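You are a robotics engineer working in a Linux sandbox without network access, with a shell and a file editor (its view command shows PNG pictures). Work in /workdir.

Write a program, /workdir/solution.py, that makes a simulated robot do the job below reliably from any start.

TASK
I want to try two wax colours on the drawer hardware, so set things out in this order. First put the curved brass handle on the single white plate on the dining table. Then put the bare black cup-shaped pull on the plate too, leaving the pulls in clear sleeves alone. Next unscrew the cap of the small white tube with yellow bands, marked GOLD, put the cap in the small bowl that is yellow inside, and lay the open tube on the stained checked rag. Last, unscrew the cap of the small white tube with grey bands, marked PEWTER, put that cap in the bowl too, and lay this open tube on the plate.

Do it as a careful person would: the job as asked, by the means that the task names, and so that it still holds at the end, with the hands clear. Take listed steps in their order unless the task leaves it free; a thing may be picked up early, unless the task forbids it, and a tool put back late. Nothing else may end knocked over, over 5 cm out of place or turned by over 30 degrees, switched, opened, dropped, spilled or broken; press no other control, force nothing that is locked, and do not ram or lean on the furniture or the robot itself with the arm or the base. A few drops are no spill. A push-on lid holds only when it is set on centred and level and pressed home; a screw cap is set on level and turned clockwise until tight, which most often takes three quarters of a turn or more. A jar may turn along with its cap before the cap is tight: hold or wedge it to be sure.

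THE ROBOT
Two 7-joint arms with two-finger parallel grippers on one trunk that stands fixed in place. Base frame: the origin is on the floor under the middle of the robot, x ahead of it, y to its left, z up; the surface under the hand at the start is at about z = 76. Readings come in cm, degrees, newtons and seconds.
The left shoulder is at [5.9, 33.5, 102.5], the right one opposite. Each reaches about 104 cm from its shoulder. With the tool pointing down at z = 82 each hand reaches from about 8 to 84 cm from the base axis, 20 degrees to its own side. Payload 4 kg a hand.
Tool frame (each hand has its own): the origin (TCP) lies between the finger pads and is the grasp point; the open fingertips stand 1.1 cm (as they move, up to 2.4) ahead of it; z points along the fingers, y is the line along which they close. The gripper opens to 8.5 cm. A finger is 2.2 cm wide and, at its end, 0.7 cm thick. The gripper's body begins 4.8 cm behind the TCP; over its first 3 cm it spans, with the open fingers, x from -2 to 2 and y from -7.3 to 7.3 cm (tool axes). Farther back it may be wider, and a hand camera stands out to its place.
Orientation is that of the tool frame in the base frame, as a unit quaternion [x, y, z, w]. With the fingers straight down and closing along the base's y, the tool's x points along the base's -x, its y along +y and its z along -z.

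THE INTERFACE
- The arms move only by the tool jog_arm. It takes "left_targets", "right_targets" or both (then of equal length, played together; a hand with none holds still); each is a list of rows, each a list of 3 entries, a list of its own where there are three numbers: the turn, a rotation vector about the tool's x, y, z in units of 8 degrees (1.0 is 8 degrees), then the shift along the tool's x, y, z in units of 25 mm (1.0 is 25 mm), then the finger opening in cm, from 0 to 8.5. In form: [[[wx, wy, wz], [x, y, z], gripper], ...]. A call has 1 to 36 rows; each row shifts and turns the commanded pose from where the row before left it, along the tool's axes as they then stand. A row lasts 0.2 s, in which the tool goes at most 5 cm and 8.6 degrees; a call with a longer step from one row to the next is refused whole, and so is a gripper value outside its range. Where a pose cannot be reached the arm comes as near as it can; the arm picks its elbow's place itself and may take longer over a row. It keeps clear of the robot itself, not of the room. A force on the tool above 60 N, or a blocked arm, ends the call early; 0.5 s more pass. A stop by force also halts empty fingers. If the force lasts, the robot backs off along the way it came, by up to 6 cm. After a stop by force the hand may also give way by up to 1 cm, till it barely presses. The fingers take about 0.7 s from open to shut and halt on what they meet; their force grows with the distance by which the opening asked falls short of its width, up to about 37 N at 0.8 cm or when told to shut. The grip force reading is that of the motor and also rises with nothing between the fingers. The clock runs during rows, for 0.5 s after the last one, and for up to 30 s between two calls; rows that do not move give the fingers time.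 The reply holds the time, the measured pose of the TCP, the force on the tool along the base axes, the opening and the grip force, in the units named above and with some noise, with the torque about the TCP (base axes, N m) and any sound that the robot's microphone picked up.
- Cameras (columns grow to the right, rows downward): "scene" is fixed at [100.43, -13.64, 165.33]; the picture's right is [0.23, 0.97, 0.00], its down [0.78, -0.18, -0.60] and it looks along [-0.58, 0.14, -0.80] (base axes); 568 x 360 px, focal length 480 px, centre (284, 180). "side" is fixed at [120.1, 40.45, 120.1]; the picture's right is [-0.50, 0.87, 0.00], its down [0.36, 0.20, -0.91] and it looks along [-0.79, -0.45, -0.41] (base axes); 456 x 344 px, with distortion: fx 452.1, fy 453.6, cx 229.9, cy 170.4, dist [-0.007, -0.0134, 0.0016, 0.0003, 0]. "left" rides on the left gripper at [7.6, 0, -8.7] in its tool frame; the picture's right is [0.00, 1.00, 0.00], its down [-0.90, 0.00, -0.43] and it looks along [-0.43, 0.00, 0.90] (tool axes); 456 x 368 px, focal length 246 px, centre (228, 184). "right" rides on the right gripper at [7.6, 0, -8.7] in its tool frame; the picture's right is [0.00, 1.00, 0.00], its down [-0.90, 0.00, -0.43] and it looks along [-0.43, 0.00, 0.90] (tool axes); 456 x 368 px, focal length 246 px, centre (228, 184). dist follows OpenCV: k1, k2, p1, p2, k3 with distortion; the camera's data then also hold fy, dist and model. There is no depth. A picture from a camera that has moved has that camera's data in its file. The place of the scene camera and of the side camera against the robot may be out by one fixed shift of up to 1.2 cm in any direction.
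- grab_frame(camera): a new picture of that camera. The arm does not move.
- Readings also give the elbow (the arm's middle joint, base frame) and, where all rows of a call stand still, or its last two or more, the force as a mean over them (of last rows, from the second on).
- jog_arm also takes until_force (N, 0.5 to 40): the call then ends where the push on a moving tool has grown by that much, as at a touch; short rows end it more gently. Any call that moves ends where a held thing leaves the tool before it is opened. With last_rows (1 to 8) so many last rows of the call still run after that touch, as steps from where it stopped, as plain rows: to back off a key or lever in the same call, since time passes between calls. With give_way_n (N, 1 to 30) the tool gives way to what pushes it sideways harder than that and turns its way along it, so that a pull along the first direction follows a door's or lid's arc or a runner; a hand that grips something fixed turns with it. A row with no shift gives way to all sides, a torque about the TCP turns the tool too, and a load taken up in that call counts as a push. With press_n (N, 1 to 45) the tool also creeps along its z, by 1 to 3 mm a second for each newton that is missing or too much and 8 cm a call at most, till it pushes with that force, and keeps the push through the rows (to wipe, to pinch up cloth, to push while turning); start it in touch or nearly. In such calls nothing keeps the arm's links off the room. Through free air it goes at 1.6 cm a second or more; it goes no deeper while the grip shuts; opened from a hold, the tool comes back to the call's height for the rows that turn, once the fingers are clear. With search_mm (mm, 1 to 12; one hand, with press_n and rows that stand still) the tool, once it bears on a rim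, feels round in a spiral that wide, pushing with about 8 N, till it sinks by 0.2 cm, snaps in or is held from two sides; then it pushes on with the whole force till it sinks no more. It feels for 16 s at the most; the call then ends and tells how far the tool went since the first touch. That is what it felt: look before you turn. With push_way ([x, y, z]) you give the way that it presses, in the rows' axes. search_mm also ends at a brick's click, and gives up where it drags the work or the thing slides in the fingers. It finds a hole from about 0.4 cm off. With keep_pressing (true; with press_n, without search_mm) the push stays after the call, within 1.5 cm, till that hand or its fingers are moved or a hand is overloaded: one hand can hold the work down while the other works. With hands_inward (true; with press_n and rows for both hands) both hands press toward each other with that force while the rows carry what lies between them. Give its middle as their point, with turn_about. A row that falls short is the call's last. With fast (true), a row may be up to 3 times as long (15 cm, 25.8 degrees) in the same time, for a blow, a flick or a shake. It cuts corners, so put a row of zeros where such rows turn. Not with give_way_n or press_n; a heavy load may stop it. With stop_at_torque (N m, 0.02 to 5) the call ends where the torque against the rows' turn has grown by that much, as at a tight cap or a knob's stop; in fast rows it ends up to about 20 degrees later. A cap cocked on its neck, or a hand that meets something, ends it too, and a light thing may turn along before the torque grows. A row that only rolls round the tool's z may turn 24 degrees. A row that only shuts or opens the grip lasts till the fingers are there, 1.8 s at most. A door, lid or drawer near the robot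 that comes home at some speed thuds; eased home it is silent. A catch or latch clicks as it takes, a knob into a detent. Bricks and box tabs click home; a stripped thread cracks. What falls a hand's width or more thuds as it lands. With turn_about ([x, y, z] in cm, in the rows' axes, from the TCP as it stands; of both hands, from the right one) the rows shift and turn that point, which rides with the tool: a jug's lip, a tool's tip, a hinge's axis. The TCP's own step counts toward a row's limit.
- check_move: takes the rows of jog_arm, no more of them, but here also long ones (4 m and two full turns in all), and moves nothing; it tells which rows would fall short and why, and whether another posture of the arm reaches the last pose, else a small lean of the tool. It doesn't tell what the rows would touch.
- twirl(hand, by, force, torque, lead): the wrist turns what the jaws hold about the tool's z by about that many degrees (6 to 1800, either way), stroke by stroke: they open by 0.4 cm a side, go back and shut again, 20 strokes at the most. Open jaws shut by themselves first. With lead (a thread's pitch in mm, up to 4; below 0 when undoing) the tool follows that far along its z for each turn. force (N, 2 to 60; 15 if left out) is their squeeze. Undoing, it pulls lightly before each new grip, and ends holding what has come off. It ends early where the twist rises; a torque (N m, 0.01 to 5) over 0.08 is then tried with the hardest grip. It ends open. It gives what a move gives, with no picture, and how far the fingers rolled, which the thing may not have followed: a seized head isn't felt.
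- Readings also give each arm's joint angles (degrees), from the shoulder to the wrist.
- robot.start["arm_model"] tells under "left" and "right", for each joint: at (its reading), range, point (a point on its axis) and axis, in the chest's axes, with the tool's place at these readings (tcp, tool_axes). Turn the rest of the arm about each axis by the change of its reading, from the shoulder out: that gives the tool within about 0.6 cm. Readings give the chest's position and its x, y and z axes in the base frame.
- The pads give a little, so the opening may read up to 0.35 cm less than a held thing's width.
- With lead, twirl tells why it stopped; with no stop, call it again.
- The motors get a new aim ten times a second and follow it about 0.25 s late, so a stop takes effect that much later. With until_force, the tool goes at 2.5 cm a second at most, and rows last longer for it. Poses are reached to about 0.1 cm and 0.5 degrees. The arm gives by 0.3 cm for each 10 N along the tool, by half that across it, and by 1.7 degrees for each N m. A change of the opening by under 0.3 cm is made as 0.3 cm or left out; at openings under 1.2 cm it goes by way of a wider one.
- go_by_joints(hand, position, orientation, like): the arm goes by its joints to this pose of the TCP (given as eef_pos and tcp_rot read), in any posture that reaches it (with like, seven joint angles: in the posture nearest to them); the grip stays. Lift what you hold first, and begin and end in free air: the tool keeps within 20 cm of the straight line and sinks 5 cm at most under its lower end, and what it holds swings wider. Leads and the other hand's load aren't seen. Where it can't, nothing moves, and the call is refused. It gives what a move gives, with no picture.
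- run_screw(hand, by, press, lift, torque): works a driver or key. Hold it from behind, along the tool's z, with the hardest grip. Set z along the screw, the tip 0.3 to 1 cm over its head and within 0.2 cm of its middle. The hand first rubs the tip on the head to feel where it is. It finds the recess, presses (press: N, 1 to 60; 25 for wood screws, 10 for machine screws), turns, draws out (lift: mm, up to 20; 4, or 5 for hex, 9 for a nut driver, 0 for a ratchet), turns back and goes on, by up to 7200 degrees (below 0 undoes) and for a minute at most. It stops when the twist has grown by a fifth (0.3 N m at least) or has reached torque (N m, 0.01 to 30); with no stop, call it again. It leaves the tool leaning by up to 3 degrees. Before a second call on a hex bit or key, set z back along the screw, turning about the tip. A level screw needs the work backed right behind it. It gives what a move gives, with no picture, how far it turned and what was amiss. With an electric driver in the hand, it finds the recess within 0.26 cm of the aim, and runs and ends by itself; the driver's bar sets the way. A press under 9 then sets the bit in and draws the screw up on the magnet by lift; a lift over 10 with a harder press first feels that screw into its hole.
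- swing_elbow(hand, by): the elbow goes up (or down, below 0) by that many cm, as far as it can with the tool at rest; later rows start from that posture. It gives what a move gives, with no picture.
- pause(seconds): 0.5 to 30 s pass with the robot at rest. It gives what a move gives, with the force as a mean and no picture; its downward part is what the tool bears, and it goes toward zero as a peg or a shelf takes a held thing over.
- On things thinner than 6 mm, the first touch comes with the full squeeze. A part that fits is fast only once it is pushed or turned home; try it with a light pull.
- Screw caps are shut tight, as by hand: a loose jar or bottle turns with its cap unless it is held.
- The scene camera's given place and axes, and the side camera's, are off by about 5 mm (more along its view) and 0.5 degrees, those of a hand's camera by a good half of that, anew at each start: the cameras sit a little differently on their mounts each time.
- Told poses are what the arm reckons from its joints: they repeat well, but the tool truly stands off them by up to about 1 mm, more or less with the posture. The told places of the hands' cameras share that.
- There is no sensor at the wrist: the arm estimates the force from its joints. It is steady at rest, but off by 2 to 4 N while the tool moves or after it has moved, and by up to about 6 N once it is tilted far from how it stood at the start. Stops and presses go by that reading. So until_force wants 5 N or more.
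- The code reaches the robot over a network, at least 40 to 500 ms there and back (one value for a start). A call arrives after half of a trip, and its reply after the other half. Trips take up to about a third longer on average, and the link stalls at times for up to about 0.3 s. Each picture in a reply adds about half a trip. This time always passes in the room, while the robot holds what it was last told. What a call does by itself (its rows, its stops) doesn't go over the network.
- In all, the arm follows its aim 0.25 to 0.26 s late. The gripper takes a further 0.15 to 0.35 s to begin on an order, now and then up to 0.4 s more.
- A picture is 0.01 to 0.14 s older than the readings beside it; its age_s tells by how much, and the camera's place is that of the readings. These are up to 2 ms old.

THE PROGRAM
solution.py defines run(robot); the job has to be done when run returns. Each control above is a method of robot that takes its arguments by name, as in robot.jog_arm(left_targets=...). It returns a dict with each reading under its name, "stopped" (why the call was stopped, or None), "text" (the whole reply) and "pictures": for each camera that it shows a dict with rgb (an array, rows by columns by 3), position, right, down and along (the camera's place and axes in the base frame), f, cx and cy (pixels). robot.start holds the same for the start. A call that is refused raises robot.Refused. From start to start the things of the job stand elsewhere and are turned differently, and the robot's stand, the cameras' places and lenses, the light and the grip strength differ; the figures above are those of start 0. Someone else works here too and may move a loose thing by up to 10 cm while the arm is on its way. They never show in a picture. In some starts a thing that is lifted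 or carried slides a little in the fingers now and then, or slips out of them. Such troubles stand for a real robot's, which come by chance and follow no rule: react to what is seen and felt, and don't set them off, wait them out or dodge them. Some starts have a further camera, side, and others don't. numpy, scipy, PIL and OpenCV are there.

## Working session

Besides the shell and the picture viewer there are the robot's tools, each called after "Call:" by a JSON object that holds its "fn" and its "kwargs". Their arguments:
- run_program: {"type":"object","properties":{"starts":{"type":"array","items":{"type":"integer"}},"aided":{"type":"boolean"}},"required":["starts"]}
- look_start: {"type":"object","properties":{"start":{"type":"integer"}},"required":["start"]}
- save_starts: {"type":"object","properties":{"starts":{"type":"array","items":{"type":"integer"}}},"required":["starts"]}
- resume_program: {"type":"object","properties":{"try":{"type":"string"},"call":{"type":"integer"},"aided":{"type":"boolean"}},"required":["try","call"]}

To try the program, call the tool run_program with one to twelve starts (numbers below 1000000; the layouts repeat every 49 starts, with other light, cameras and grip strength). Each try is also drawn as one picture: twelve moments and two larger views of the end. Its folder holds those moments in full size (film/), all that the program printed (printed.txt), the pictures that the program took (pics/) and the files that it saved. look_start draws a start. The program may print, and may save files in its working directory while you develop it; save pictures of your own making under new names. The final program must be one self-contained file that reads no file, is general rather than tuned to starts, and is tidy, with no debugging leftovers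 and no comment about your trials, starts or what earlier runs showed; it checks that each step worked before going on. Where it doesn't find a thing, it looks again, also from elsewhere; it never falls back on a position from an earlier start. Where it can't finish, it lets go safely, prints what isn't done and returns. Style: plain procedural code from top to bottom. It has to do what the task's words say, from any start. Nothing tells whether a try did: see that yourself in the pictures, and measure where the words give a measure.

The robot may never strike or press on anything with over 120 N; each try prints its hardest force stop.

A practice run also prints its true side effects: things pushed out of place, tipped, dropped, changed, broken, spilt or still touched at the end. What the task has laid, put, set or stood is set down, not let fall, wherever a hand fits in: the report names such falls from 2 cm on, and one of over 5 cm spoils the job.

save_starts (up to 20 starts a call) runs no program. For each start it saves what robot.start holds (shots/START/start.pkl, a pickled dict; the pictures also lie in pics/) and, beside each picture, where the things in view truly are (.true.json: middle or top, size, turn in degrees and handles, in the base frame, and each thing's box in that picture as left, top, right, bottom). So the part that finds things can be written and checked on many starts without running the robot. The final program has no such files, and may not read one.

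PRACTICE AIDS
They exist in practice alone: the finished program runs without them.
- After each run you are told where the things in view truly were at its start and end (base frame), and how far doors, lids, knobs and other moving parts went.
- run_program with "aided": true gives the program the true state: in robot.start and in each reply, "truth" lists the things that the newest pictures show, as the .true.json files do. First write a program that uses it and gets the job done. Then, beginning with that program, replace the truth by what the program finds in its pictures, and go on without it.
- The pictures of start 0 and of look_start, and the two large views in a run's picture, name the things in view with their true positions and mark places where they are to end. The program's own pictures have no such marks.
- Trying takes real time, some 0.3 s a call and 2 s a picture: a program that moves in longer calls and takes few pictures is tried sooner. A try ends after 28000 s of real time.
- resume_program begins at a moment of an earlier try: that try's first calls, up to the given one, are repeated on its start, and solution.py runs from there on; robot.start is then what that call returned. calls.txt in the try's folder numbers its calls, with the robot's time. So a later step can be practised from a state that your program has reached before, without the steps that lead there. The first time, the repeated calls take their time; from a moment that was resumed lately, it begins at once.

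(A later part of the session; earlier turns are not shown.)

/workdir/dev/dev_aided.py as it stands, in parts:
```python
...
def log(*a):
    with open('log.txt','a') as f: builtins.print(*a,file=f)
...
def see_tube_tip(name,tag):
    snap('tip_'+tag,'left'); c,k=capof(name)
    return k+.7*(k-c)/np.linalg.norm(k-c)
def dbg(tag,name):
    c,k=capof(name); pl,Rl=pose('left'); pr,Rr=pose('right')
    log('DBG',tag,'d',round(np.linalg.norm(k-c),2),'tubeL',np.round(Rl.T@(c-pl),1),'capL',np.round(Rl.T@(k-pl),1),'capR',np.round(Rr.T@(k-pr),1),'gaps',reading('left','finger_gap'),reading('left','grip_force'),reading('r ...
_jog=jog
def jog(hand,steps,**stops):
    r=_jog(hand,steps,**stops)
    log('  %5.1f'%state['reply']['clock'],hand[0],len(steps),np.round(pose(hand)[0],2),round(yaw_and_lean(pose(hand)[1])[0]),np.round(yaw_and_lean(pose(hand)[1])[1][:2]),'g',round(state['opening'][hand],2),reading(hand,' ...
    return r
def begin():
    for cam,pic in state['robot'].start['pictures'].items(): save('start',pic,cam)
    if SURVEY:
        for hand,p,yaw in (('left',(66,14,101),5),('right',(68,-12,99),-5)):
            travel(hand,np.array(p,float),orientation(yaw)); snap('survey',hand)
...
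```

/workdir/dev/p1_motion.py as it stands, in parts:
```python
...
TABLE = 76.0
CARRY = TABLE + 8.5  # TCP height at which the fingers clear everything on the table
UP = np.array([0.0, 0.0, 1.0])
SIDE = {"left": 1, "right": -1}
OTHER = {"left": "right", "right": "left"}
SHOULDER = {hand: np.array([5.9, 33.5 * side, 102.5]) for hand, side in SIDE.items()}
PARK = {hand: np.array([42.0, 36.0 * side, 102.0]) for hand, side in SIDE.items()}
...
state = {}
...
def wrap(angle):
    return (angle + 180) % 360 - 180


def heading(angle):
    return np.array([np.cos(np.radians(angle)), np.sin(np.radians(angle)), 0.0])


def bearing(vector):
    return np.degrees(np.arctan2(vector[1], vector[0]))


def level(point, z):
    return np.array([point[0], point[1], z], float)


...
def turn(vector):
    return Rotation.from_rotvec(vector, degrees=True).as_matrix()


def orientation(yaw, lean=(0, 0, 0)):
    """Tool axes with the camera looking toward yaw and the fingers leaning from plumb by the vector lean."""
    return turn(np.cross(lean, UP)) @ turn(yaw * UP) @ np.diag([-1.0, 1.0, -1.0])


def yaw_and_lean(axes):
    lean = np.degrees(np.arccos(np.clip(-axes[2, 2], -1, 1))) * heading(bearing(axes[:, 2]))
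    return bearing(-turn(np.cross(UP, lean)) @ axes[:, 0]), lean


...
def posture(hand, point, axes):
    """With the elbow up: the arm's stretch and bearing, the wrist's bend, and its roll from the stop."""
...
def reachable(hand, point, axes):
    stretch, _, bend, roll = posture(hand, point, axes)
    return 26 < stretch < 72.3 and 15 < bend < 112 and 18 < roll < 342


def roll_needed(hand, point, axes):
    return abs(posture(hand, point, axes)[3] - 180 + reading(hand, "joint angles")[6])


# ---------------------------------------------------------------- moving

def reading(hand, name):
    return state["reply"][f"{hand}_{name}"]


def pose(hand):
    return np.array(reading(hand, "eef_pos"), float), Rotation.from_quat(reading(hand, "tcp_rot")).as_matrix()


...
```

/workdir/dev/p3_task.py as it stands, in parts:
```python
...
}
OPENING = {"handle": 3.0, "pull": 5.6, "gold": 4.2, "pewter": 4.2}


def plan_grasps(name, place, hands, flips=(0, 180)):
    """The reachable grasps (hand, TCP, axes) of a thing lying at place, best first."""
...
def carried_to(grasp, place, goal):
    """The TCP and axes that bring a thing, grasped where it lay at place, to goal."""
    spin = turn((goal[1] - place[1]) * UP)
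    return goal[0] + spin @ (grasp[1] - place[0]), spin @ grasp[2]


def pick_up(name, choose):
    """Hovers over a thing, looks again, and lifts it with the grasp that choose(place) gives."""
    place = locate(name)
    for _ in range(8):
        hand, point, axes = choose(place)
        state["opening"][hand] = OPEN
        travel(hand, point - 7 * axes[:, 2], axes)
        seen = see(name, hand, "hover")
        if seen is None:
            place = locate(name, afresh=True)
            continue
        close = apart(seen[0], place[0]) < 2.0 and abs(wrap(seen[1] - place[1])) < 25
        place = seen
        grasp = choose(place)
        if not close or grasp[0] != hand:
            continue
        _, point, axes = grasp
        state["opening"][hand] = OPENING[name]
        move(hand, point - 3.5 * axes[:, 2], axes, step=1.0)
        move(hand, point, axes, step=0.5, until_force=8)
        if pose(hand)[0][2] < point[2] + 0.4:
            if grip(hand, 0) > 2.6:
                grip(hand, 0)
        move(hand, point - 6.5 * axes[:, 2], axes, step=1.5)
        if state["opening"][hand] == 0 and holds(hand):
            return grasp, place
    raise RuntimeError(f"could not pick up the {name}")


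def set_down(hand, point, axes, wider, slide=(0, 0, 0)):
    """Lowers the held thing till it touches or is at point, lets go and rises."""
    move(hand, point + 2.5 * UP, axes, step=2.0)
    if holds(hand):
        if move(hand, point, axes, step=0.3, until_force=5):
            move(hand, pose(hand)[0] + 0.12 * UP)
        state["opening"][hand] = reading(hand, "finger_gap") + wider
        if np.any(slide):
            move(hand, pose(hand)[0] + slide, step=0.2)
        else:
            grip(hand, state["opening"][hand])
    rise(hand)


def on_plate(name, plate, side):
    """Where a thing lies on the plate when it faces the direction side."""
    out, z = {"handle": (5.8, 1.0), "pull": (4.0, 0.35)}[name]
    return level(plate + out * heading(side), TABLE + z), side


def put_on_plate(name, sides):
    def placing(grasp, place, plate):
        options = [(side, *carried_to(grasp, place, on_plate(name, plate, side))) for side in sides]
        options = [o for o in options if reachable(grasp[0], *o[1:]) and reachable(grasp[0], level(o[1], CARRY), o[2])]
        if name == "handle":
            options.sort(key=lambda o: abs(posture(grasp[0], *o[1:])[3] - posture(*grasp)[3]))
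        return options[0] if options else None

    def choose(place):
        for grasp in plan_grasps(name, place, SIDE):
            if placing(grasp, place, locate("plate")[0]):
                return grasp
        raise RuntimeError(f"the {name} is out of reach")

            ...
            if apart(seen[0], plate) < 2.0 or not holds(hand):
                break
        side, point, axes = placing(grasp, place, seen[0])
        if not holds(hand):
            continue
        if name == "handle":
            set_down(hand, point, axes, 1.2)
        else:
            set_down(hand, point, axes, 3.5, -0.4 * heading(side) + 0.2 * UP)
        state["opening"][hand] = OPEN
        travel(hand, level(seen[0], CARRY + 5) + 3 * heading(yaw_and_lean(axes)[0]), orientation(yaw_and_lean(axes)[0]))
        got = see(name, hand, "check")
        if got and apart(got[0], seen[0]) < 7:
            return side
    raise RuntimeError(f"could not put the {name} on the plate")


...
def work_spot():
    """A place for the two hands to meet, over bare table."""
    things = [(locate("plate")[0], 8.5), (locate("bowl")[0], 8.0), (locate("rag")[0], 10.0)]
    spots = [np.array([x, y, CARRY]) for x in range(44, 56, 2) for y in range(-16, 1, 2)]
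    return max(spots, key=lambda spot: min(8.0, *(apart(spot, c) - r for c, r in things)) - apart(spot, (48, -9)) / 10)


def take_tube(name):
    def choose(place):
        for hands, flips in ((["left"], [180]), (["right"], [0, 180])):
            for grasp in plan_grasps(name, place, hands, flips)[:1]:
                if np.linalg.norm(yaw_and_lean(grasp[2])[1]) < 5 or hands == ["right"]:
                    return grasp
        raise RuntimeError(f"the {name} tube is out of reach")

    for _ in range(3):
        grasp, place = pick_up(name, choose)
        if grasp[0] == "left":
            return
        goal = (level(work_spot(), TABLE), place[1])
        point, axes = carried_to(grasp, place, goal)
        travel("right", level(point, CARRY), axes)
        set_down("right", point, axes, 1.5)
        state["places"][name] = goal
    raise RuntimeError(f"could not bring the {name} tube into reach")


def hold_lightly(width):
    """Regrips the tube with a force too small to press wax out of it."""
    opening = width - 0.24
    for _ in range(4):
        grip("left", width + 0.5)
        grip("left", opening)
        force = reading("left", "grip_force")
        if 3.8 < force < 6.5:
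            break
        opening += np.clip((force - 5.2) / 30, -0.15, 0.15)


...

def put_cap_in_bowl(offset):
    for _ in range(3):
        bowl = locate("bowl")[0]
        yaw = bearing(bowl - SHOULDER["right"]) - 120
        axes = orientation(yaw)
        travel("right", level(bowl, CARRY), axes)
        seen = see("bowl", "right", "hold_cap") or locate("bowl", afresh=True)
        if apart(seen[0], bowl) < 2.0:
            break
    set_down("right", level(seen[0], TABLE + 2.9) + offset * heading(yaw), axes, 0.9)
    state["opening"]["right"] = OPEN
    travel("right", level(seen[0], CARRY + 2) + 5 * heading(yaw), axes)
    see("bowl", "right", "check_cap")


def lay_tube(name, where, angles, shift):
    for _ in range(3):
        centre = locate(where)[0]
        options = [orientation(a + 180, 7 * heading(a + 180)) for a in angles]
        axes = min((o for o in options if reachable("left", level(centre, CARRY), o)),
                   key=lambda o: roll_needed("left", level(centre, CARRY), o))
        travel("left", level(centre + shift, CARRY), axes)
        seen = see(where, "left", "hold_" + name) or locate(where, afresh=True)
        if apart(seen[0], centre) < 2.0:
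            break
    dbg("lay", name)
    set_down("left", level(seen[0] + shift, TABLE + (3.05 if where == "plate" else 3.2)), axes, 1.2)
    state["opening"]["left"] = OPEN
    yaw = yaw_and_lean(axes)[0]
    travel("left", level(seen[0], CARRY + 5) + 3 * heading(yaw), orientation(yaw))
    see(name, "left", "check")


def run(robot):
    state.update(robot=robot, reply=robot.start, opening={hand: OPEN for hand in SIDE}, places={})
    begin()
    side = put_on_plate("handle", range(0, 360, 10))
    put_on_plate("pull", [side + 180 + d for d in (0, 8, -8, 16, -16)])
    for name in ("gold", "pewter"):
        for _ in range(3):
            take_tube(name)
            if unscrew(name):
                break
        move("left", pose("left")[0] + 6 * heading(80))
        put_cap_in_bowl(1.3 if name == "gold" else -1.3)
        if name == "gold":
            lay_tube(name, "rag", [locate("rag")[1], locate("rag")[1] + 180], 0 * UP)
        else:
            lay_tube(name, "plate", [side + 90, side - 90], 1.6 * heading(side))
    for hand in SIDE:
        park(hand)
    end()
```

```bash
cd /workdir/dev; python3 - <<'E'
s=open('p1_motion.py').read()
a=s.index('def jog('); 
s=s[:a]+'''def jog(hand, steps, opening=None, **stops):
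    """Plays (turn, shift) steps in tool axes, easing the fingers to opening. Returns why it stopped, or None."""
    before = state["opening"][hand]
    state["opening"][hand] = before if opening is None else opening
    gaps = np.linspace(before, state["opening"][hand], len(steps) + 1)[1:]
    rows = [[[float(v) / 8 for v in spin], [float(v) / 2.5 for v in shift], float(gap)]
            for (spin, shift), gap in zip(steps, gaps)]
    for first in range(0, len(rows), 36):
        state["reply"] = state["robot"].jog_arm(**{f"{hand}_targets": rows[first:first + 36]}, **stops)
        if state["reply"]["stopped"]:
            break
    return state["reply"]["stopped"]


def grip(hand, opening):
    state["opening"][hand] = opening
    jog(hand, [((0, 0, 0), (0, 0, 0))] * 3)
    return reading(hand, "finger_gap")


def holds(hand):
    return reading(hand, "finger_gap") > max(0.25, state["opening"][hand] + 0.07) and reading(hand, "grip_force") > 0.7


def move(hand, point, axes=None, step=3.5, **options):
    """Goes in a straight line, turning the way round that keeps the wrist off its stop."""
    here, now = pose(hand)
    axes = now if axes is None else axes
    yaw0, lean0 = yaw_and_lean(now)
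    yaw1, lean1 = yaw_and_lean(axes)
    _, arm1, _, roll1 = posture(hand, point, axes)
    expected = arm1 - posture(hand, here, now)[1] + SIDE[hand] * (roll1 - wrist_roll(hand))
    swing = wrap(yaw1 - yaw0)
    if abs(swing) > 3:
        swing = expected + wrap(swing - expected)
    count = int(max(np.linalg.norm(point - here) / step, (abs(swing) + np.linalg.norm(lean1 - lean0)) / 8.3)) + 1
    steps = []
    for part in np.arange(1, count + 1) / count:
        then = orientation(yaw0 + part * swing, lean0 + part * (lean1 - lean0))
        steps.append((Rotation.from_matrix(now.T @ then).as_rotvec(degrees=True), now.T @ (point - here) / count))
        now = then
    return jog(hand, steps, **options)


def roll_hand(hand, angle, ahead=0.0):
    count = int(abs(angle) / (8.5 if ahead else 20)) + 1
    return jog(hand, [((0, 0, angle / count), (0, 0, ahead / count))] * count)


def rise(hand, z=CARRY):
    here, _ = pose(hand)
    if here[2] < z - 0.3:
        move(hand, level(here, z), step=2.0)


def raise_elbow(hand):
    """Brings an arm that is twisted at the shoulder into the plain elbow-up posture."""
    joints = reading(hand, "joint angles")
    if abs(joints[2]) < 80:
        return
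    rise(hand, PARK[hand][2])
    point, axes = pose(hand)
    _, arm, bend, roll = posture(hand, point, axes)
    try:
        state["reply"] = state["robot"].go_by_joints(
            hand=hand, position=point.tolist(), orientation=Rotation.from_matrix(axes).as_quat().tolist(),
            like=[float(angle) for angle in (-SIDE[hand] * arm, 20, 0, 160 - bend, 0, bend, 180 - roll)])
    except state["robot"].Refused:
        state["reply"] = state["robot"].swing_elbow(hand=hand, by=20)


def park(hand, y=0.0):
    point = PARK[hand].copy()
    point[1] = SIDE[hand] * max(SIDE[hand] * y, abs(point[1]))
    if holds(hand):
        point[2] = CARRY
    rise(hand)
    move(hand, point, orientation(bearing(point - SHOULDER[hand]) + SIDE[hand] * np.clip(wrist_roll(hand), 40, 320)))


def travel(hand, point, axes):
    """Goes through free air, first sending the other hand out of the way. Returns whether it arrived."""
    if SIDE[hand] * (point[1] - pose(OTHER[hand])[0][1]) < 26:
        park(OTHER[hand], point[1] - SIDE[hand] * 32)
    rise(hand)
    if move(hand, point, axes) and not holds(hand):
        move(hand, point, axes)
    return np.linalg.norm(pose(hand)[0] - point) < 0.8
'''
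s=s.replace('''def roll_needed(hand, point, axes):
    return abs(posture(hand, point, axes)[3] - 180 + reading(hand, "joint angles")[6])


''','')
s=s.replace('''def jog(''','''def wrist_roll(hand):
    return 180 - reading(hand, "joint angles")[6]


def roll_needed(hand, point, axes):
    return abs(posture(hand, point, axes)[3] - wrist_roll(hand))


def jog(''',1)
open('p1_motion.py','w').write(s)

s=open('p3_task.py').read()
s=s.replace('''OPENING = {"handle": 3.0, "pull": 5.6, "gold": 4.2, "pewter": 4.2}''','''OPENING = {"handle": 3.0, "pull": 5.6, "gold": 4.2, "pewter": 4.2}
SHUT = {"handle": 0.0, "pull": 0.0, "gold": 1.85, "pewter": 1.85}''')
s=s.replace('''            if grip(hand, 0) > 2.6:
                grip(hand, 0)
''','''            grip(hand, SHUT[name])
''').replace('''if state["opening"][hand] == 0 and holds(hand):''','if holds(hand):')
a=s.index('def set_down('); b=s.index('    def choose(place):\n        for grasp in plan_grasps(name, place, SIDE)')
s=s[:a]+'''def set_down(hand, point, axes, wider, slide=(0, 0, 0)):
    """Lowers the held thing till it touches or is at point, lets go and rises."""
    move(hand, point + 3.0 * UP, axes, step=2.0)
    if holds(hand):
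        if move(hand, point, axes, step=0.3, until_force=5):
            move(hand, pose(hand)[0] + 0.12 * UP)
        opening = reading(hand, "finger_gap") + wider
        if np.any(slide):
            move(hand, pose(hand)[0] + slide, step=0.2, opening=opening)
        grip(hand, opening)
        move(hand, pose(hand)[0] - 3 * axes[:, 2], step=1.0)
    rise(hand)


def plate_pose(name, grasp, place, plate, side):
    """The TCP and axes that set a thing on the plate, on the given side of its middle and bulging outward."""
    if name == "handle":
        return carried_to(grasp, place, (level(plate + 6.1 * heading(side), TABLE + 1.0), side))
    edge = level(plate + 4.9 * heading(side), TABLE + 0.4)
    point, axes = carried_to(grasp, place, (edge, side))
    lean = np.interp(reading(grasp[0], "finger_gap"), [0.7, 1.05], [35, 25])
    tip = turn(np.cross((lean - yaw_and_lean(axes)[1] @ heading(side)) * heading(side), UP))
    return edge + tip @ (point - edge), tip @ axes


def put_on_plate(name, sides):
    def placing(grasp, place, plate):
        for side in sides:
            point, axes = plate_pose(name, grasp, place, plate, side)
            if reachable(grasp[0], point, axes) and reachable(grasp[0], level(point, CARRY), axes):
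                return side, point, axes

'''+s[b:]
s=s.replace('set_down(hand, point, axes, 3.5, -0.4 * heading(side) + 0.2 * UP)','set_down(hand, point, axes, 3.3, -1.4 * heading(side) + 0.4 * UP)')
s=s.replace('''        goal = (level(work_spot(), TABLE), place[1])''','''        goal = state["goldplace"]''').replace('''        if grasp[0] == "left":
            return''','''        if grasp[0] == "left":
            state.setdefault("goldplace", place)
            return''')
a=s.index('def hold_lightly('); b=s.index('def put_cap_in_bowl(')
s=s[:a]+'''def hold_lightly():
    """Regrips the tube with a force too small to press wax out of it."""
    width = reading("left", "finger_gap")
    opening = width - 0.22
    for attempt in range(5):
        grip("left", width + 0.5)
        gap = grip("left", opening)
        force = reading("left", "grip_force")
        if force < 3.8:
            opening = min(opening - 0.04, gap - 0.2)
        elif force > 8.5 and attempt < 2:
            opening += 0.04
        else:
            return


def grip_cap():
    """Shuts the right hand on the cap, feeling by the width whether it is too deep or short of it."""
    for _ in range(4):
        gap = grip("right", 0)
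        if 1.3 < gap < 1.62:
            return True
        grip("right", 3.6)
        if not holds("left"):
            break
        roll_hand("right", 0, 0.5 if gap < 1.3 else -0.35)
    return False


def unscrew(name):
    axes = orientation(80, -33 * heading(80))
    travel("left", work_spot() + 3 * heading(80), axes)
    if not holds("left"):
        return False
    tip = see_tube_tip(name, "edge")
    facing = orientation(-100, 50 * heading(80))
    out = -facing[:, 2]
    upright = facing @ turn([0, 0, 90])
    state["opening"]["right"] = 4.0
    move("right", tip + 14 * out, upright)
    move("right", tip + 4.0 * out, upright)
    dbg("pre", name)
    move("right", tip + 1.35 * out, upright, step=0.5, until_force=8)
    if not grip_cap():
        return False
    grip("left", 4.0)
    roll_hand("right", 90)
    move("left", pose("right")[0] - 5.45 * out - 1.0 * axes[:, 2], axes, step=1.0)
    grip("left", 0)
    dbg("face", name)
    if not holds("left"):
        return False
    grip("right", 3.2)
    see_tube_tip(name, "face")
    roll_hand("right", 90)
    for stroke in range(3):
        if not grip_cap():
            return False
        if stroke == 2:
            hold_lightly()
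        roll_hand("right", -230, -0.12)
        dbg(stroke, name)
        if stroke < 2:
            grip("right", 2.8)
            roll_hand("right", 230)
    move("right", pose("right")[0] + 2.0 * out, step=0.2, until_force=5)
    move("right", pose("right")[0] + 2.0 * heading(-100))
    dbg("off", name)
    see_tube_tip(name, "open")
    if not (holds("left") and holds("right")):
        raise RuntimeError("lost at pull-off")
    return True


'''+s[b:]
s=s.replace('put_on_plate("handle", range(0, 360, 10))','put_on_plate("handle", sorted(range(-180, 180, 10), key=abs))')
s=s.replace('''            if unscrew(name):
                break
''','''            if unscrew(name):
                break
            park("right")
''')
s=s.replace('''    set_down("left", level(seen[0] + shift,''','''    set_down("left", level(seen[0] + shift + 0.8 * axes[:, 0],''')
s=s.replace('''    begin()
''','''    for hand in SIDE:
        raise_elbow(hand)
    begin()
''')
open('p3_task.py','w').write(s)
E
cat > rep.sh <<'E'
for d in /workdir/runs/$1_*; do echo "== $d"; grep -E 'MOVED|left the tool|blocked|short|SEE (pull|handle) check|END|sound' $d/log.txt | sed 's/F \[.*STOP//;s/; the comm.*//' | cut -c1-${2:-170} | head -${3:-14}; done
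E
cat p1_motion.py p3_task.py dev_aided.py > ../solution.py
```

```text
(no output)
```

Call:
{"fn": "run_program", "kwargs": {"starts": [10,31,22,13,8,15,5,28], "aided": true}}

```text
start 10: the program ran to its end; ended at 353 s after 158 calls; force stops 0; side effects: none; picture: runs/018_start10/film.png
truly, at the start (base frame, cm): curved brass handle middle [63.5, 31.7, 76.5], turned 31.0 degrees; tea plate middle [43.3, 8.5, 77.0], turned -84.0 degrees; cup pull middle [72.3, 21.1, 77.1], turned -171.0 degrees; gold wax tube middle [46.6, -8.6, 76.7], turned 110.0 degrees; small bowl middle [30.3, -20.4, 78.3], turned 22.0 degrees; checked rag middle [42.9, 28.0, 76.3], its own corners [[37.8, 36.7, 76.8], [35.5, 26.0, 76.3], [52.8, 20.3, 76.1], [53.7, 24.9, 76.6]], 100% lying open; pewter wax tube middle [45.3, -19.0, 76.7], turned 120.0 degrees; tube cap middle [48.5, -17.1, 77.2], turned 120.0 degrees; tube cap middle [50.1, -7.3, 77.2], turned 110.0 degrees; pull sleeve middle [61.9, -19.3, 77.0], its own corners [[65.4, -11.6, 76.8], [56.2, -12.8, 76.4], [59.2, -27.1, 77.0], [67.3, -25.7, 77.0]], 92% lying open; wrapped cup pull middle [62.2, -20.4, 77.2], turned 100.0 degrees; pull sleeve middle [62.7, -1.8, 77.0], its own corners [[55.8, -6.7, 76.9], [64.4, -10.3, 76.4], [69.0, 3.6, 77.0], [61.2, 6.4, 77.0]], 93% lying open; wrapped cup pull middle [63.0, -0.7, 77.2], turned -110.0 degrees; empty sleeve middle [56.0, -37.8, 76.1], its own corners [[52.7, -46.2, 76.2], [61.9, -44.5, 76.3], [59.2, -29.8, 76.1], [50.2, -31.4, 76.3]], 100% lying open; pull sleeve middle [73.2, -35.0, 77.0], its own corners [[65.3, -32.2, 76.8], [67.3, -41.4, 76.4], [81.3, -37.1, 77.0], [79.2, -29.2, 77.1]], 92% lying open; wrapped cup pull middle [74.3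, -34.7, 77.2], turned -165.0 degrees
truly, at the end (base frame, cm): curved brass handle middle [46.3, 8.3, 77.4], turned -80.0 degrees; tea plate middle [43.5, 8.5, 77.0], turned -84.0 degrees; cup pull middle [40.4, 8.5, 77.6], turned 89.0 degrees; gold wax tube middle [44.1, 27.4, 76.9], turned -115.0 degrees; small bowl middle [30.3, -20.4, 78.3], turned 22.0 degrees; checked rag middle [42.9, 28.0, 76.3], its own corners [[37.8, 36.6, 76.9], [35.5, 26.0, 76.3], [52.8, 20.3, 76.1], [53.7, 24.9, 76.8]], 100% lying open; pewter wax tube middle [45.6, 8.2, 77.2], turned -167.0 degrees; empty sleeve middle [56.0, -37.8, 76.1], its own corners [[52.7, -46.2, 76.2], [61.9, -44.5, 76.3], [59.2, -29.8, 76.1], [50.2, -31.4, 76.3]], 100% lying open; tube cap middle [30.3, -21.7, 77.4], turned -91.0 degrees; tube cap middle [30.4, -19.1, 77.4], turned -90.0 degrees; wrapped cup pull middle [62.2, -20.4, 77.2], turned 100.0 degrees; pull sleeve middle [61.9, -19.3, 77.0], its own corners [[65.4, -11.6, 76.8], [56.2, -12.8, 76.4], [59.2, -27.1, 77.0], [67.3, -25.7, 77.0]], 92% lying open; pull sleeve middle [73.2, -35.0, 77.0], its own corners [[65.3, -32.2, 76.8], [67.3, -41.4, 76.4], [81.3, -37.1, 77.0], [79.2, -29.2, 77.1]], 92% lying open; wrapped cup pull middle [74.3, -34.7, 77.2], turned -165.0 degrees; machine screw middle [69.7, -53.1, 76.3], turned -20.0 degrees; machine screw middle [69.8, -56.4, 76.3], turned 8.0 degrees

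start 31: the program ran to its end; ended at 291 s after 156 calls; force stops 0; side effects: none; picture: runs/018_start31/film.png
truly, at the start (base frame, cm): curved brass handle middle [69.4, 9.5, 76.5], turned 179.0 degrees; tea plate middle [45.0, 8.0, 77.0], turned -90.0 degrees; cup pull middle [81.7, 3.1, 77.1], turned 35.0 degrees; gold wax tube middle [51.6, -8.6, 76.7], turned 110.0 degrees; small bowl middle [40.0, -38.3, 78.3], turned 157.0 degrees; checked rag middle [47.9, 28.0, 76.3], its own corners [[42.8, 36.7, 76.8], [40.5, 26.0, 76.3], [57.8, 20.3, 76.1], [58.7, 24.9, 76.6]], 100% lying open; pewter wax tube middle [50.3, -19.0, 76.7], turned 120.0 degrees; tube cap middle [53.5, -17.1, 77.2], turned 120.0 degrees; tube cap middle [55.1, -7.3, 77.2], turned 110.0 degrees; wrapped cup pull middle [68.0, -0.7, 77.2], turned -110.0 degrees; pull sleeve middle [66.9, -19.3, 77.0], its own corners [[70.4, -11.6, 76.8], [61.2, -12.8, 76.4], [64.2, -27.1, 77.0], [72.3, -25.7, 77.0]], 92% lying open; wrapped cup pull middle [67.2, -20.4, 77.2], turned 100.0 degrees; pull sleeve middle [67.7, -1.8, 77.0], its own corners [[60.8, -6.7, 76.9], [69.4, -10.3, 76.4], [74.0, 3.6, 77.0], [66.2, 6.4, 77.0]], 93% lying open; empty sleeve middle [61.0, -37.8, 76.1], its own corners [[57.7, -46.2, 76.2], [66.9, -44.5, 76.3], [64.2, -29.8, 76.1], [55.2, -31.4, 76.3]], 100% lying open; machine screw middle [80.2, 14.5, 76.4], turned 37.0 degrees; machine screw middle [80.8, 14.2, 76.4], turned -142.0 degrees
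truly, at the end (base frame, cm): curved brass handle middle [49.5, 8.0, 77.9], turned -90.0 degrees; tea plate middle [45.3, 8.0, 77.0], turned -90.0 degrees; cup pull middle [42.2, 8.5, 77.6], turned 80.0 degrees; gold wax tube middle [49.1, 27.5, 76.9], turned -116.0 degrees; small bowl middle [40.0, -38.3, 78.3], turned 157.0 degrees; checked rag middle [48.0, 28.0, 76.3], its own corners [[42.8, 36.6, 76.9], [40.5, 26.0, 76.3], [57.8, 20.3, 76.1], [58.7, 24.9, 76.6]], 100% lying open; pewter wax tube middle [47.6, 7.8, 77.2], turned -175.0 degrees; tube cap middle [40.8, -37.2, 77.4], turned -128.0 degrees; tube cap middle [39.2, -39.2, 77.4], turned -126.0 degrees; empty sleeve middle [61.0, -37.8, 76.1], its own corners [[57.7, -46.2, 76.2], [66.9, -44.5, 76.3], [64.2, -29.8, 76.1], [55.2, -31.4, 76.3]], 100% lying open; wrapped cup pull middle [67.2, -20.4, 77.2], turned 100.0 degrees; pull sleeve middle [66.9, -19.3, 77.0], its own corners [[70.4, -11.6, 76.8], [61.2, -12.8, 76.4], [64.2, -27.1, 77.0], [72.3, -25.7, 77.0]], 92% lying open; pull sleeve middle [78.2, -35.0, 77.0], its own corners [[70.3, -32.2, 76.8], [72.3, -41.4, 76.4], [86.3, -37.1, 77.0], [84.2, -29.2, 77.1]], 92% lying open; wrapped cup pull middle [79.3, -34.7, 77.2], turned -165.0 degrees

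start 22: the program ran to its end; ended at 317 s after 167 calls; force stops 0; side effects: none; picture: runs/018_start22/film.png
truly, at the start (base frame, cm): curved brass handle middle [77.5, -14.4, 76.5], turned 89.0 degrees; tea plate middle [39.5, -4.7, 77.0], turned 178.0 degrees; cup pull middle [65.8, 6.7, 77.1], turned 155.0 degrees; gold wax tube middle [46.6, -18.6, 76.7], turned 110.0 degrees; small bowl middle [29.1, -37.8, 78.3], turned -2.0 degrees; checked rag middle [42.9, 18.0, 76.3], its own corners [[37.8, 26.7, 76.8], [35.5, 16.0, 76.3], [52.7, 10.3, 76.1], [53.7, 14.9, 76.6]], 100% lying open; pewter wax tube middle [45.3, -29.0, 76.7], turned 120.0 degrees; tube cap middle [48.5, -27.1, 77.2], turned 120.0 degrees; wrapped cup pull middle [62.2, -30.4, 77.2], turned 100.0 degrees; pull sleeve middle [61.9, -29.3, 77.0], its own corners [[65.4, -21.6, 76.8], [56.2, -22.8, 76.4], [59.2, -37.1, 77.0], [67.3, -35.7, 77.0]], 92% lying open; empty sleeve middle [56.0, -47.8, 76.1], its own corners [[52.7, -56.2, 76.2], [61.9, -54.5, 76.3], [59.2, -39.8, 76.1], [50.2, -41.4, 76.3]], 100% lying open; tube cap middle [50.1, -17.3, 77.2], turned 110.0 degrees; pull sleeve middle [73.2, -45.0, 77.0], its own corners [[65.3, -42.2, 76.8], [67.3, -51.4, 76.4], [81.3, -47.1, 77.0], [79.2, -39.2, 77.1]], 92% lying open; wrapped cup pull middle [74.3, -44.7, 77.2], turned -165.0 degrees; pull sleeve middle [62.6, -11.8, 77.0], its own corners [[55.8, -16.7, 76.9], [64.4, -20.3, 76.4], [69.0, -6.4, 77.0], [61.2, -3.6, 77.0]], 93% lying open; wrapped cup pull middle [63.0, -10.7, 77.2], turned -110.0 degrees
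truly, at the end (base frame, cm): curved brass handle middle [44.4, -4.9, 78.0], turned -91.0 degrees; tea plate middle [39.8, -4.7, 77.0], turned 178.0 degrees; cup pull middle [36.7, -4.8, 77.6], turned 91.0 degrees; gold wax tube middle [44.3, 17.3, 76.9], turned -118.0 degrees; small bowl middle [29.1, -37.8, 78.3], turned -2.0 degrees; checked rag middle [42.9, 18.0, 76.3], its own corners [[37.8, 26.6, 76.9], [35.5, 16.0, 76.3], [52.7, 10.3, 76.1], [53.7, 14.9, 76.8]], 100% lying open; pewter wax tube middle [42.6, -5.1, 77.2], turned -180.0 degrees; tube cap middle [29.8, -36.9, 77.4], turned -129.0 degrees; tube cap middle [28.3, -38.8, 77.4], turned -129.0 degrees; empty sleeve middle [56.0, -47.8, 76.1], its own corners [[52.7, -56.2, 76.2], [61.9, -54.5, 76.3], [59.2, -39.8, 76.1], [50.2, -41.4, 76.3]], 100% lying open; pull sleeve middle [61.9, -29.3, 77.0], its own corners [[65.4, -21.6, 76.8], [56.2, -22.8, 76.4], [59.2, -37.1, 77.0], [67.3, -35.7, 77.0]], 92% lying open; wrapped cup pull middle [62.2, -30.4, 77.2], turned 100.0 degrees; pull sleeve middle [62.6, -11.8, 77.0], its own corners [[55.8, -16.7, 76.9], [64.4, -20.3, 76.4], [69.0, -6.4, 77.0], [61.2, -3.6, 77.0]], 93% lying open; pull sleeve middle [73.2, -45.0, 77.0], its own corners [[65.3, -42.2, 76.8], [67.3, -51.4, 76.4], [81.3, -47.1, 77.0], [79.2, -39.2, 77.1]], 92% lying open; wrapped cup pull middle [63.0, -10.7, 77.2], turned -110.0 degrees; wrapped cup pull middle [74.3, -44.7, 77.2], turned -165.0 degrees

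start 13: the program ran to its end; ended at 278 s after 155 calls; force stops 0; side effects: none; picture: runs/018_start13/film.png
truly, at the start (base frame, cm): curved brass handle middle [57.1, 7.2, 76.5], turned -158.0 degrees; tea plate middle [34.8, 2.4, 77.0], turned -99.0 degrees; cup pull middle [76.3, -7.2, 77.1], turned 158.0 degrees; gold wax tube middle [46.6, -13.6, 76.7], turned 110.0 degrees; small bowl middle [35.2, -47.7, 78.3], turned 70.0 degrees; checked rag middle [42.9, 23.0, 76.3], its own corners [[37.8, 31.7, 76.8], [35.5, 21.0, 76.3], [52.8, 15.3, 76.1], [53.7, 19.9, 76.6]], 100% lying open; pewter wax tube middle [45.3, -24.0, 76.7], turned 120.0 degrees; tube cap middle [48.5, -22.1, 77.2], turned 120.0 degrees; tube cap middle [50.1, -12.3, 77.2], turned 110.0 degrees; pull sleeve middle [61.9, -24.3, 77.0], its own corners [[65.4, -16.6, 76.8], [56.2, -17.8, 76.4], [59.2, -32.1, 77.0], [67.3, -30.7, 77.0]], 92% lying open; machine screw middle [75.2, 9.5, 76.4], turned 37.0 degrees; wrapped cup pull middle [62.2, -25.4, 77.2], turned 100.0 degrees; machine screw middle [75.8, 9.2, 76.4], turned -142.0 degrees; screw bag middle [75.8, 9.1, 76.4], its own corners [[79.0, 8.6, 76.2], [77.1, 12.1, 76.2], [72.8, 9.5, 76.5], [74.4, 6.4, 76.5]], 98% lying open; wrapped cup pull middle [63.0, -5.7, 77.2], turned -110.0 degrees; pull sleeve middle [62.7, -6.8, 77.0], its own corners [[55.8, -11.7, 76.9], [64.4, -15.3, 76.4], [69.0, -1.4, 77.0], [61.2, 1.4, 77.0]], 93% lying open
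truly, at the end (base frame, cm): curved brass handle middle [38.8, 2.4, 77.8], turned -91.0 degrees; tea plate middle [35.3, 2.5, 77.0], turned -100.0 degrees; cup pull middle [32.2, 2.3, 77.6], turned 93.0 degrees; gold wax tube middle [44.6, 22.3, 76.9], turned -119.0 degrees; small bowl middle [35.2, -47.7, 78.3], turned 70.0 degrees; checked rag middle [42.9, 23.0, 76.3], its own corners [[37.8, 31.6, 76.9], [35.5, 21.0, 76.3], [52.7, 15.3, 76.1], [53.7, 19.9, 76.7]], 100% lying open; pewter wax tube middle [37.7, 2.4, 77.2], turned -177.0 degrees; tube cap middle [36.3, -46.9, 77.4], turned -146.0 degrees; tube cap middle [34.2, -48.4, 77.4], turned -147.0 degrees; empty sleeve middle [56.0, -42.8, 76.1], its own corners [[52.7, -51.2, 76.2], [61.9, -49.5, 76.3], [59.2, -34.8, 76.1], [50.2, -36.4, 76.3]], 100% lying open; wrapped cup pull middle [62.2, -25.4, 77.2], turned 100.0 degrees; pull sleeve middle [61.9, -24.3, 77.0], its own corners [[65.4, -16.6, 76.8], [56.2, -17.8, 76.4], [59.2, -32.1, 77.0], [67.3, -30.7, 77.0]], 92% lying open; pull sleeve middle [73.2, -40.0, 77.0], its own corners [[65.3, -37.2, 76.8], [67.3, -46.4, 76.4], [81.3, -42.1, 77.0], [79.2, -34.2, 77.1]], 92% lying open; wrapped cup pull middle [74.3, -39.7, 77.2], turned -165.0 degrees; pull sleeve middle [62.7, -6.8, 77.0], its own corners [[55.8, -11.7, 76.9], [64.4, -15.3, 76.4], [69.0, -1.4, 77.0], [61.2, 1.4, 77.0]], 93% lying open; wrapped cup pull middle [63.0, -5.7, 77.2], turned -110.0 degrees

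start 8: the program ran to its end; ended at 288 s after 153 calls; force stops 0; side effects: none; picture: runs/018_start8/film.png
truly, at the start (base frame, cm): curved brass handle middle [59.4, 18.2, 76.5], turned -84.0 degrees; tea plate middle [42.9, 2.7, 77.0], turned 173.0 degrees; cup pull middle [60.6, 29.3, 77.1], turned -1.0 degrees; gold wax tube middle [46.6, -13.6, 76.7], turned 110.0 degrees; small bowl middle [27.7, -50.5, 78.3], turned 175.0 degrees; checked rag middle [42.9, 23.0, 76.3], its own corners [[37.8, 31.7, 76.8], [35.5, 21.0, 76.3], [52.8, 15.3, 76.1], [53.7, 19.9, 76.6]], 100% lying open; pewter wax tube middle [45.3, -24.0, 76.7], turned 120.0 degrees; tube cap middle [50.1, -12.3, 77.2], turned 110.0 degrees; pull sleeve middle [62.7, -6.8, 77.0], its own corners [[55.8, -11.7, 76.9], [64.4, -15.3, 76.4], [69.0, -1.4, 77.0], [61.2, 1.4, 77.0]], 93% lying open; tube cap middle [48.5, -22.1, 77.2], turned 120.0 degrees; wrapped cup pull middle [63.0, -5.7, 77.2], turned -110.0 degrees; pull sleeve middle [61.9, -24.3, 77.0], its own corners [[65.4, -16.6, 76.8], [56.2, -17.8, 76.4], [59.2, -32.1, 77.0], [67.3, -30.7, 77.0]], 92% lying open; wrapped cup pull middle [62.2, -25.4, 77.2], turned 100.0 degrees; screw bag middle [75.8, 9.1, 76.4], its own corners [[79.0, 8.6, 76.2], [77.1, 12.1, 76.2], [72.8, 9.5, 76.5], [74.4, 6.4, 76.5]], 98% lying open; machine screw middle [75.2, 9.5, 76.4], turned 37.0 degrees; empty sleeve middle [56.0, -42.8, 76.1], its own corners [[52.7, -51.2, 76.2], [61.9, -49.5, 76.3], [59.2, -34.8, 76.1], [50.2, -36.4, 76.3]], 100% lying open
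truly, at the end (base frame, cm): curved brass handle middle [47.7, 2.8, 78.0], turned -91.0 degrees; tea plate middle [43.0, 2.8, 77.0], turned 172.0 degrees; cup pull middle [39.9, 2.8, 77.6], turned 90.0 degrees; gold wax tube middle [44.3, 22.5, 76.9], turned -118.0 degrees; small bowl middle [27.7, -50.5, 78.3], turned 175.0 degrees; checked rag middle [42.9, 23.0, 76.3], its own corners [[37.8, 31.6, 76.9], [35.5, 21.0, 76.3], [52.7, 15.3, 76.1], [53.7, 19.9, 76.8]], 100% lying open; pewter wax tube middle [45.4, 2.6, 77.2], turned -176.0 degrees; empty sleeve middle [56.0, -42.8, 76.1], its own corners [[52.7, -51.2, 76.2], [61.9, -49.5, 76.3], [59.2, -34.8, 76.1], [50.2, -36.4, 76.3]], 100% lying open; tube cap middle [28.9, -50.0, 77.4], turned -157.0 degrees; tube cap middle [26.5, -51.0, 77.4], turned -154.0 degrees; wrapped cup pull middle [62.2, -25.4, 77.2], turned 100.0 degrees; pull sleeve middle [61.9, -24.3, 77.0], its own corners [[65.4, -16.6, 76.8], [56.2, -17.8, 76.4], [59.2, -32.1, 77.0], [67.3, -30.7, 77.0]], 92% lying open; pull sleeve middle [73.2, -40.0, 77.0], its own corners [[65.3, -37.2, 76.8], [67.3, -46.4, 76.4], [81.3, -42.1, 77.0], [79.2, -34.2, 77.1]], 92% lying open; wrapped cup pull middle [74.3, -39.7, 77.2], turned -165.0 degrees; pull sleeve middle [62.7, -6.8, 77.0], its own corners [[55.8, -11.7, 76.9], [64.4, -15.3, 76.4], [69.0, -1.4, 77.0], [61.2, 1.4, 77.0]], 93% lying open; wrapped cup pull middle [63.0, -5.7, 77.2], turned -110.0 degrees

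start 15: the program ran to its end; ended at 288 s after 167 calls; force stops 0; side effects: none; picture: runs/018_start15/film.png
truly, at the start (base frame, cm): curved brass handle middle [51.4, -1.1, 76.5], turned -71.0 degrees; tea plate middle [30.1, -10.6, 77.0], turned -101.0 degrees; cup pull middle [57.9, 13.5, 77.1], turned 172.0 degrees; gold wax tube middle [46.6, -18.6, 76.7], turned 110.0 degrees; small bowl middle [27.9, -34.5, 78.3], turned -174.0 degrees; checked rag middle [42.9, 17.9, 76.4], its own corners [[38.0, 26.7, 76.8], [35.4, 16.1, 76.2], [52.7, 10.1, 76.1], [53.6, 14.5, 77.0]], 100% lying open; pewter wax tube middle [45.3, -29.0, 76.7], turned 120.0 degrees; tube cap middle [50.1, -17.3, 77.2], turned 110.0 degrees; tube cap middle [48.5, -27.1, 77.2], turned 120.0 degrees; pull sleeve middle [61.9, -29.3, 77.0], its own corners [[65.4, -21.6, 76.8], [56.2, -22.8, 76.4], [59.2, -37.1, 77.0], [67.3, -35.7, 77.0]], 92% lying open; pull sleeve middle [62.6, -11.8, 77.0], its own corners [[55.8, -16.7, 76.9], [64.4, -20.3, 76.4], [69.0, -6.4, 77.0], [61.2, -3.6, 77.0]], 93% lying open; wrapped cup pull middle [62.2, -30.4, 77.2], turned 100.0 degrees; wrapped cup pull middle [63.0, -10.7, 77.2], turned -110.0 degrees; empty sleeve middle [56.0, -47.8, 76.1], its own corners [[52.7, -56.2, 76.2], [61.9, -54.5, 76.3], [59.2, -39.8, 76.1], [50.2, -41.4, 76.3]], 100% lying open; machine screw middle [75.2, 4.5, 76.4], turned 37.0 degrees; machine screw middle [75.8, 4.2, 76.4], turned -142.0 degrees
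truly, at the end (base frame, cm): curved brass handle middle [35.1, -10.6, 78.0], turned -91.0 degrees; tea plate middle [30.4, -10.5, 77.0], turned -101.0 degrees; cup pull middle [27.2, -10.5, 77.6], turned 90.0 degrees; gold wax tube middle [44.0, 17.4, 76.9], turned -120.0 degrees; small bowl middle [27.9, -34.5, 78.3], turned -174.0 degrees; checked rag middle [42.9, 17.9, 76.3], its own corners [[38.0, 26.7, 76.9], [35.4, 16.1, 76.2], [52.7, 10.1, 76.1], [53.5, 14.5, 77.1]], 100% lying open; pewter wax tube middle [32.8, -10.6, 77.2], turned -176.0 degrees; tube cap middle [28.7, -33.4, 77.4], turned -124.0 degrees; tube cap middle [27.4, -35.6, 77.4], turned -120.0 degrees; empty sleeve middle [56.0, -47.8, 76.1], its own corners [[52.7, -56.2, 76.2], [61.9, -54.5, 76.3], [59.2, -39.8, 76.1], [50.2, -41.4, 76.3]], 100% lying open; pull sleeve middle [61.9, -29.3, 77.0], its own corners [[65.4, -21.6, 76.8], [56.2, -22.8, 76.4], [59.2, -37.1, 77.0], [67.3, -35.7, 77.0]], 92% lying open; wrapped cup pull middle [62.2, -30.4, 77.2], turned 100.0 degrees; pull sleeve middle [62.6, -11.8, 77.0], its own corners [[55.8, -16.7, 76.9], [64.4, -20.3, 76.4], [69.0, -6.4, 77.0], [61.2, -3.6, 77.0]], 93% lying open; pull sleeve middle [73.2, -45.0, 77.0], its own corners [[65.3, -42.2, 76.8], [67.3, -51.4, 76.4], [81.3, -47.1, 77.0], [79.2, -39.2, 77.1]], 92% lying open; wrapped cup pull middle [63.0, -10.7, 77.2], turned -110.0 degrees

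start 5: the program ran to its end; ended at 293 s after 153 calls; force stops 0; side effects: none; picture: runs/018_start5/film.png
truly, at the start (base frame, cm): curved brass handle middle [66.6, 8.2, 76.5], turned -25.0 degrees; tea plate middle [38.5, -0.2, 77.0], turned -89.0 degrees; cup pull middle [64.4, 28.5, 77.1], turned -66.0 degrees; gold wax tube middle [46.6, -13.6, 76.7], turned 110.0 degrees; small bowl middle [36.0, -42.1, 78.3], turned -129.0 degrees; checked rag middle [42.9, 23.0, 76.3], its own corners [[37.8, 31.7, 76.8], [35.5, 21.0, 76.3], [52.7, 15.3, 76.1], [53.7, 19.9, 76.6]], 100% lying open; pewter wax tube middle [45.3, -24.0, 76.7], turned 120.0 degrees; tube cap middle [50.1, -12.3, 77.2], turned 110.0 degrees; tube cap middle [48.6, -22.1, 77.2], turned 120.0 degrees; pull sleeve middle [62.0, -24.3, 77.0], its own corners [[65.4, -16.6, 76.8], [56.2, -17.8, 76.4], [59.2, -32.1, 77.0], [67.3, -30.7, 77.0]], 92% lying open; pull sleeve middle [62.7, -6.8, 77.0], its own corners [[55.8, -11.7, 76.9], [64.4, -15.2, 76.4], [69.0, -1.4, 77.0], [61.2, 1.5, 77.0]], 93% lying open; wrapped cup pull middle [63.0, -5.7, 77.2], turned -110.0 degrees; wrapped cup pull middle [62.2, -25.4, 77.2], turned 100.0 degrees; empty sleeve middle [56.0, -42.8, 76.1], its own corners [[52.7, -51.1, 76.2], [61.9, -49.5, 76.3], [59.2, -34.8, 76.1], [50.2, -36.4, 76.3]], 100% lying open
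truly, at the end (base frame, cm): curved brass handle middle [43.1, -0.2, 78.0], turned -90.0 degrees; tea plate middle [38.5, -0.2, 77.0], turned -89.0 degrees; cup pull middle [35.3, -0.2, 77.6], turned 90.0 degrees; gold wax tube middle [44.1, 22.5, 76.9], turned -118.0 degrees; small bowl middle [36.0, -42.1, 78.3], turned -129.0 degrees; checked rag middle [42.9, 23.0, 76.3], its own corners [[37.8, 31.6, 76.9], [35.5, 21.0, 76.3], [52.7, 15.3, 76.1], [53.7, 19.9, 76.8]], 100% lying open; pewter wax tube middle [40.8, -0.4, 77.2], turned -175.0 degrees; tube cap middle [37.1, -41.2, 77.4], turned -135.0 degrees; tube cap middle [35.2, -43.0, 77.4], turned -133.0 degrees; empty sleeve middle [56.0, -42.8, 76.1], its own corners [[52.7, -51.1, 76.2], [61.9, -49.5, 76.3], [59.2, -34.8, 76.1], [50.2, -36.4, 76.3]], 100% lying open; wrapped cup pull middle [62.2, -25.4, 77.2], turned 100.0 degrees; pull sleeve middle [62.0, -24.3, 77.0], its own corners [[65.4, -16.6, 76.8], [56.2, -17.8, 76.4], [59.2, -32.1, 77.0], [67.3, -30.7, 77.0]], 92% lying open; pull sleeve middle [73.3, -40.0, 77.0], its own corners [[65.3, -37.2, 76.8], [67.3, -46.3, 76.4], [81.3, -42.1, 77.0], [79.2, -34.1, 77.1]], 92% lying open; wrapped cup pull middle [74.4, -39.6, 77.2], turned -165.0 degrees; pull sleeve middle [62.7, -6.8, 77.0], its own corners [[55.8, -11.7, 76.9], [64.4, -15.2, 76.4], [69.0, -1.4, 77.0], [61.2, 1.5, 77.0]], 93% lying open; wrapped cup pull middle [63.0, -5.7, 77.2], turned -110.0 degrees

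start 28: the program ran to its end; ended at 308 s after 174 calls; force stops 0; side effects: none; picture: runs/018_start28/film.png
truly, at the start (base frame, cm): curved brass handle middle [75.7, -1.9, 76.5], turned 8.0 degrees; tea plate middle [30.3, -15.8, 77.0], turned -9.0 degrees; cup pull middle [62.8, 12.2, 77.1], turned 2.0 degrees; gold wax tube middle [46.6, -18.6, 76.7], turned 110.0 degrees; small bowl middle [30.5, -43.1, 78.3], turned -29.0 degrees; checked rag middle [42.9, 18.0, 76.3], its own corners [[37.8, 26.7, 76.8], [35.5, 16.0, 76.3], [52.7, 10.3, 76.1], [53.7, 14.9, 76.6]], 100% lying open; pewter wax tube middle [45.3, -29.0, 76.7], turned 120.0 degrees; tube cap middle [50.1, -17.3, 77.2], turned 110.0 degrees; tube cap middle [48.5, -27.1, 77.2], turned 120.0 degrees; pull sleeve middle [61.9, -29.3, 77.0], its own corners [[65.4, -21.6, 76.8], [56.2, -22.8, 76.4], [59.2, -37.1, 77.0], [67.3, -35.7, 77.0]], 92% lying open; wrapped cup pull middle [62.2, -30.4, 77.2], turned 100.0 degrees; pull sleeve middle [62.6, -11.8, 77.0], its own corners [[55.8, -16.7, 76.9], [64.4, -20.3, 76.4], [69.0, -6.4, 77.0], [61.2, -3.6, 77.0]], 93% lying open; wrapped cup pull middle [63.0, -10.7, 77.2], turned -110.0 degrees; empty sleeve middle [56.0, -47.8, 76.1], its own corners [[52.7, -56.2, 76.2], [61.9, -54.5, 76.3], [59.2, -39.8, 76.1], [50.2, -41.4, 76.3]], 100% lying open; machine screw middle [75.2, 4.5, 76.4], turned 37.0 degrees; machine screw middle [75.8, 4.2, 76.4], turned -142.0 degrees
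truly, at the end (base frame, cm): curved brass handle middle [33.7, -15.6, 77.8], turned -86.0 degrees; tea plate middle [30.2, -15.8, 77.0], turned -8.0 degrees; cup pull middle [27.0, -15.6, 77.6], turned 86.0 degrees; gold wax tube middle [44.0, 17.5, 76.9], turned -115.0 degrees; small bowl middle [30.5, -43.1, 78.3], turned -29.0 degrees; checked rag middle [42.9, 18.0, 76.3], its own corners [[37.8, 26.6, 76.9], [35.5, 16.0, 76.3], [52.7, 10.3, 76.1], [53.7, 14.9, 76.7]], 100% lying open; pewter wax tube middle [32.2, -15.8, 77.2], turned -173.0 degrees; tube cap middle [31.7, -42.2, 77.4], turned -140.0 degrees; tube cap middle [29.5, -43.9, 77.4], turned -139.0 degrees; empty sleeve middle [56.0, -47.8, 76.1], its own corners [[52.7, -56.2, 76.2], [61.9, -54.5, 76.3], [59.2, -39.8, 76.1], [50.2, -41.4, 76.3]], 100% lying open; pull sleeve middle [61.9, -29.3, 77.0], its own corners [[65.4, -21.6, 76.8], [56.2, -22.8, 76.4], [59.2, -37.1, 77.0], [67.3, -35.7, 77.0]], 92% lying open; wrapped cup pull middle [62.2, -30.4, 77.2], turned 100.0 degrees; pull sleeve middle [62.6, -11.8, 77.0], its own corners [[55.8, -16.7, 76.9], [64.4, -20.3, 76.4], [69.0, -6.4, 77.0], [61.2, -3.6, 77.0]], 93% lying open; pull sleeve middle [73.2, -45.0, 77.0], its own corners [[65.3, -42.2, 76.8], [67.3, -51.4, 76.4], [81.3, -47.1, 77.0], [79.2, -39.2, 77.1]], 92% lying open; wrapped cup pull middle [63.0, -10.7, 77.2], turned -110.0 degrees; wrapped cup pull middle [74.3, -44.7, 77.2], turned -165.0 degrees
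```

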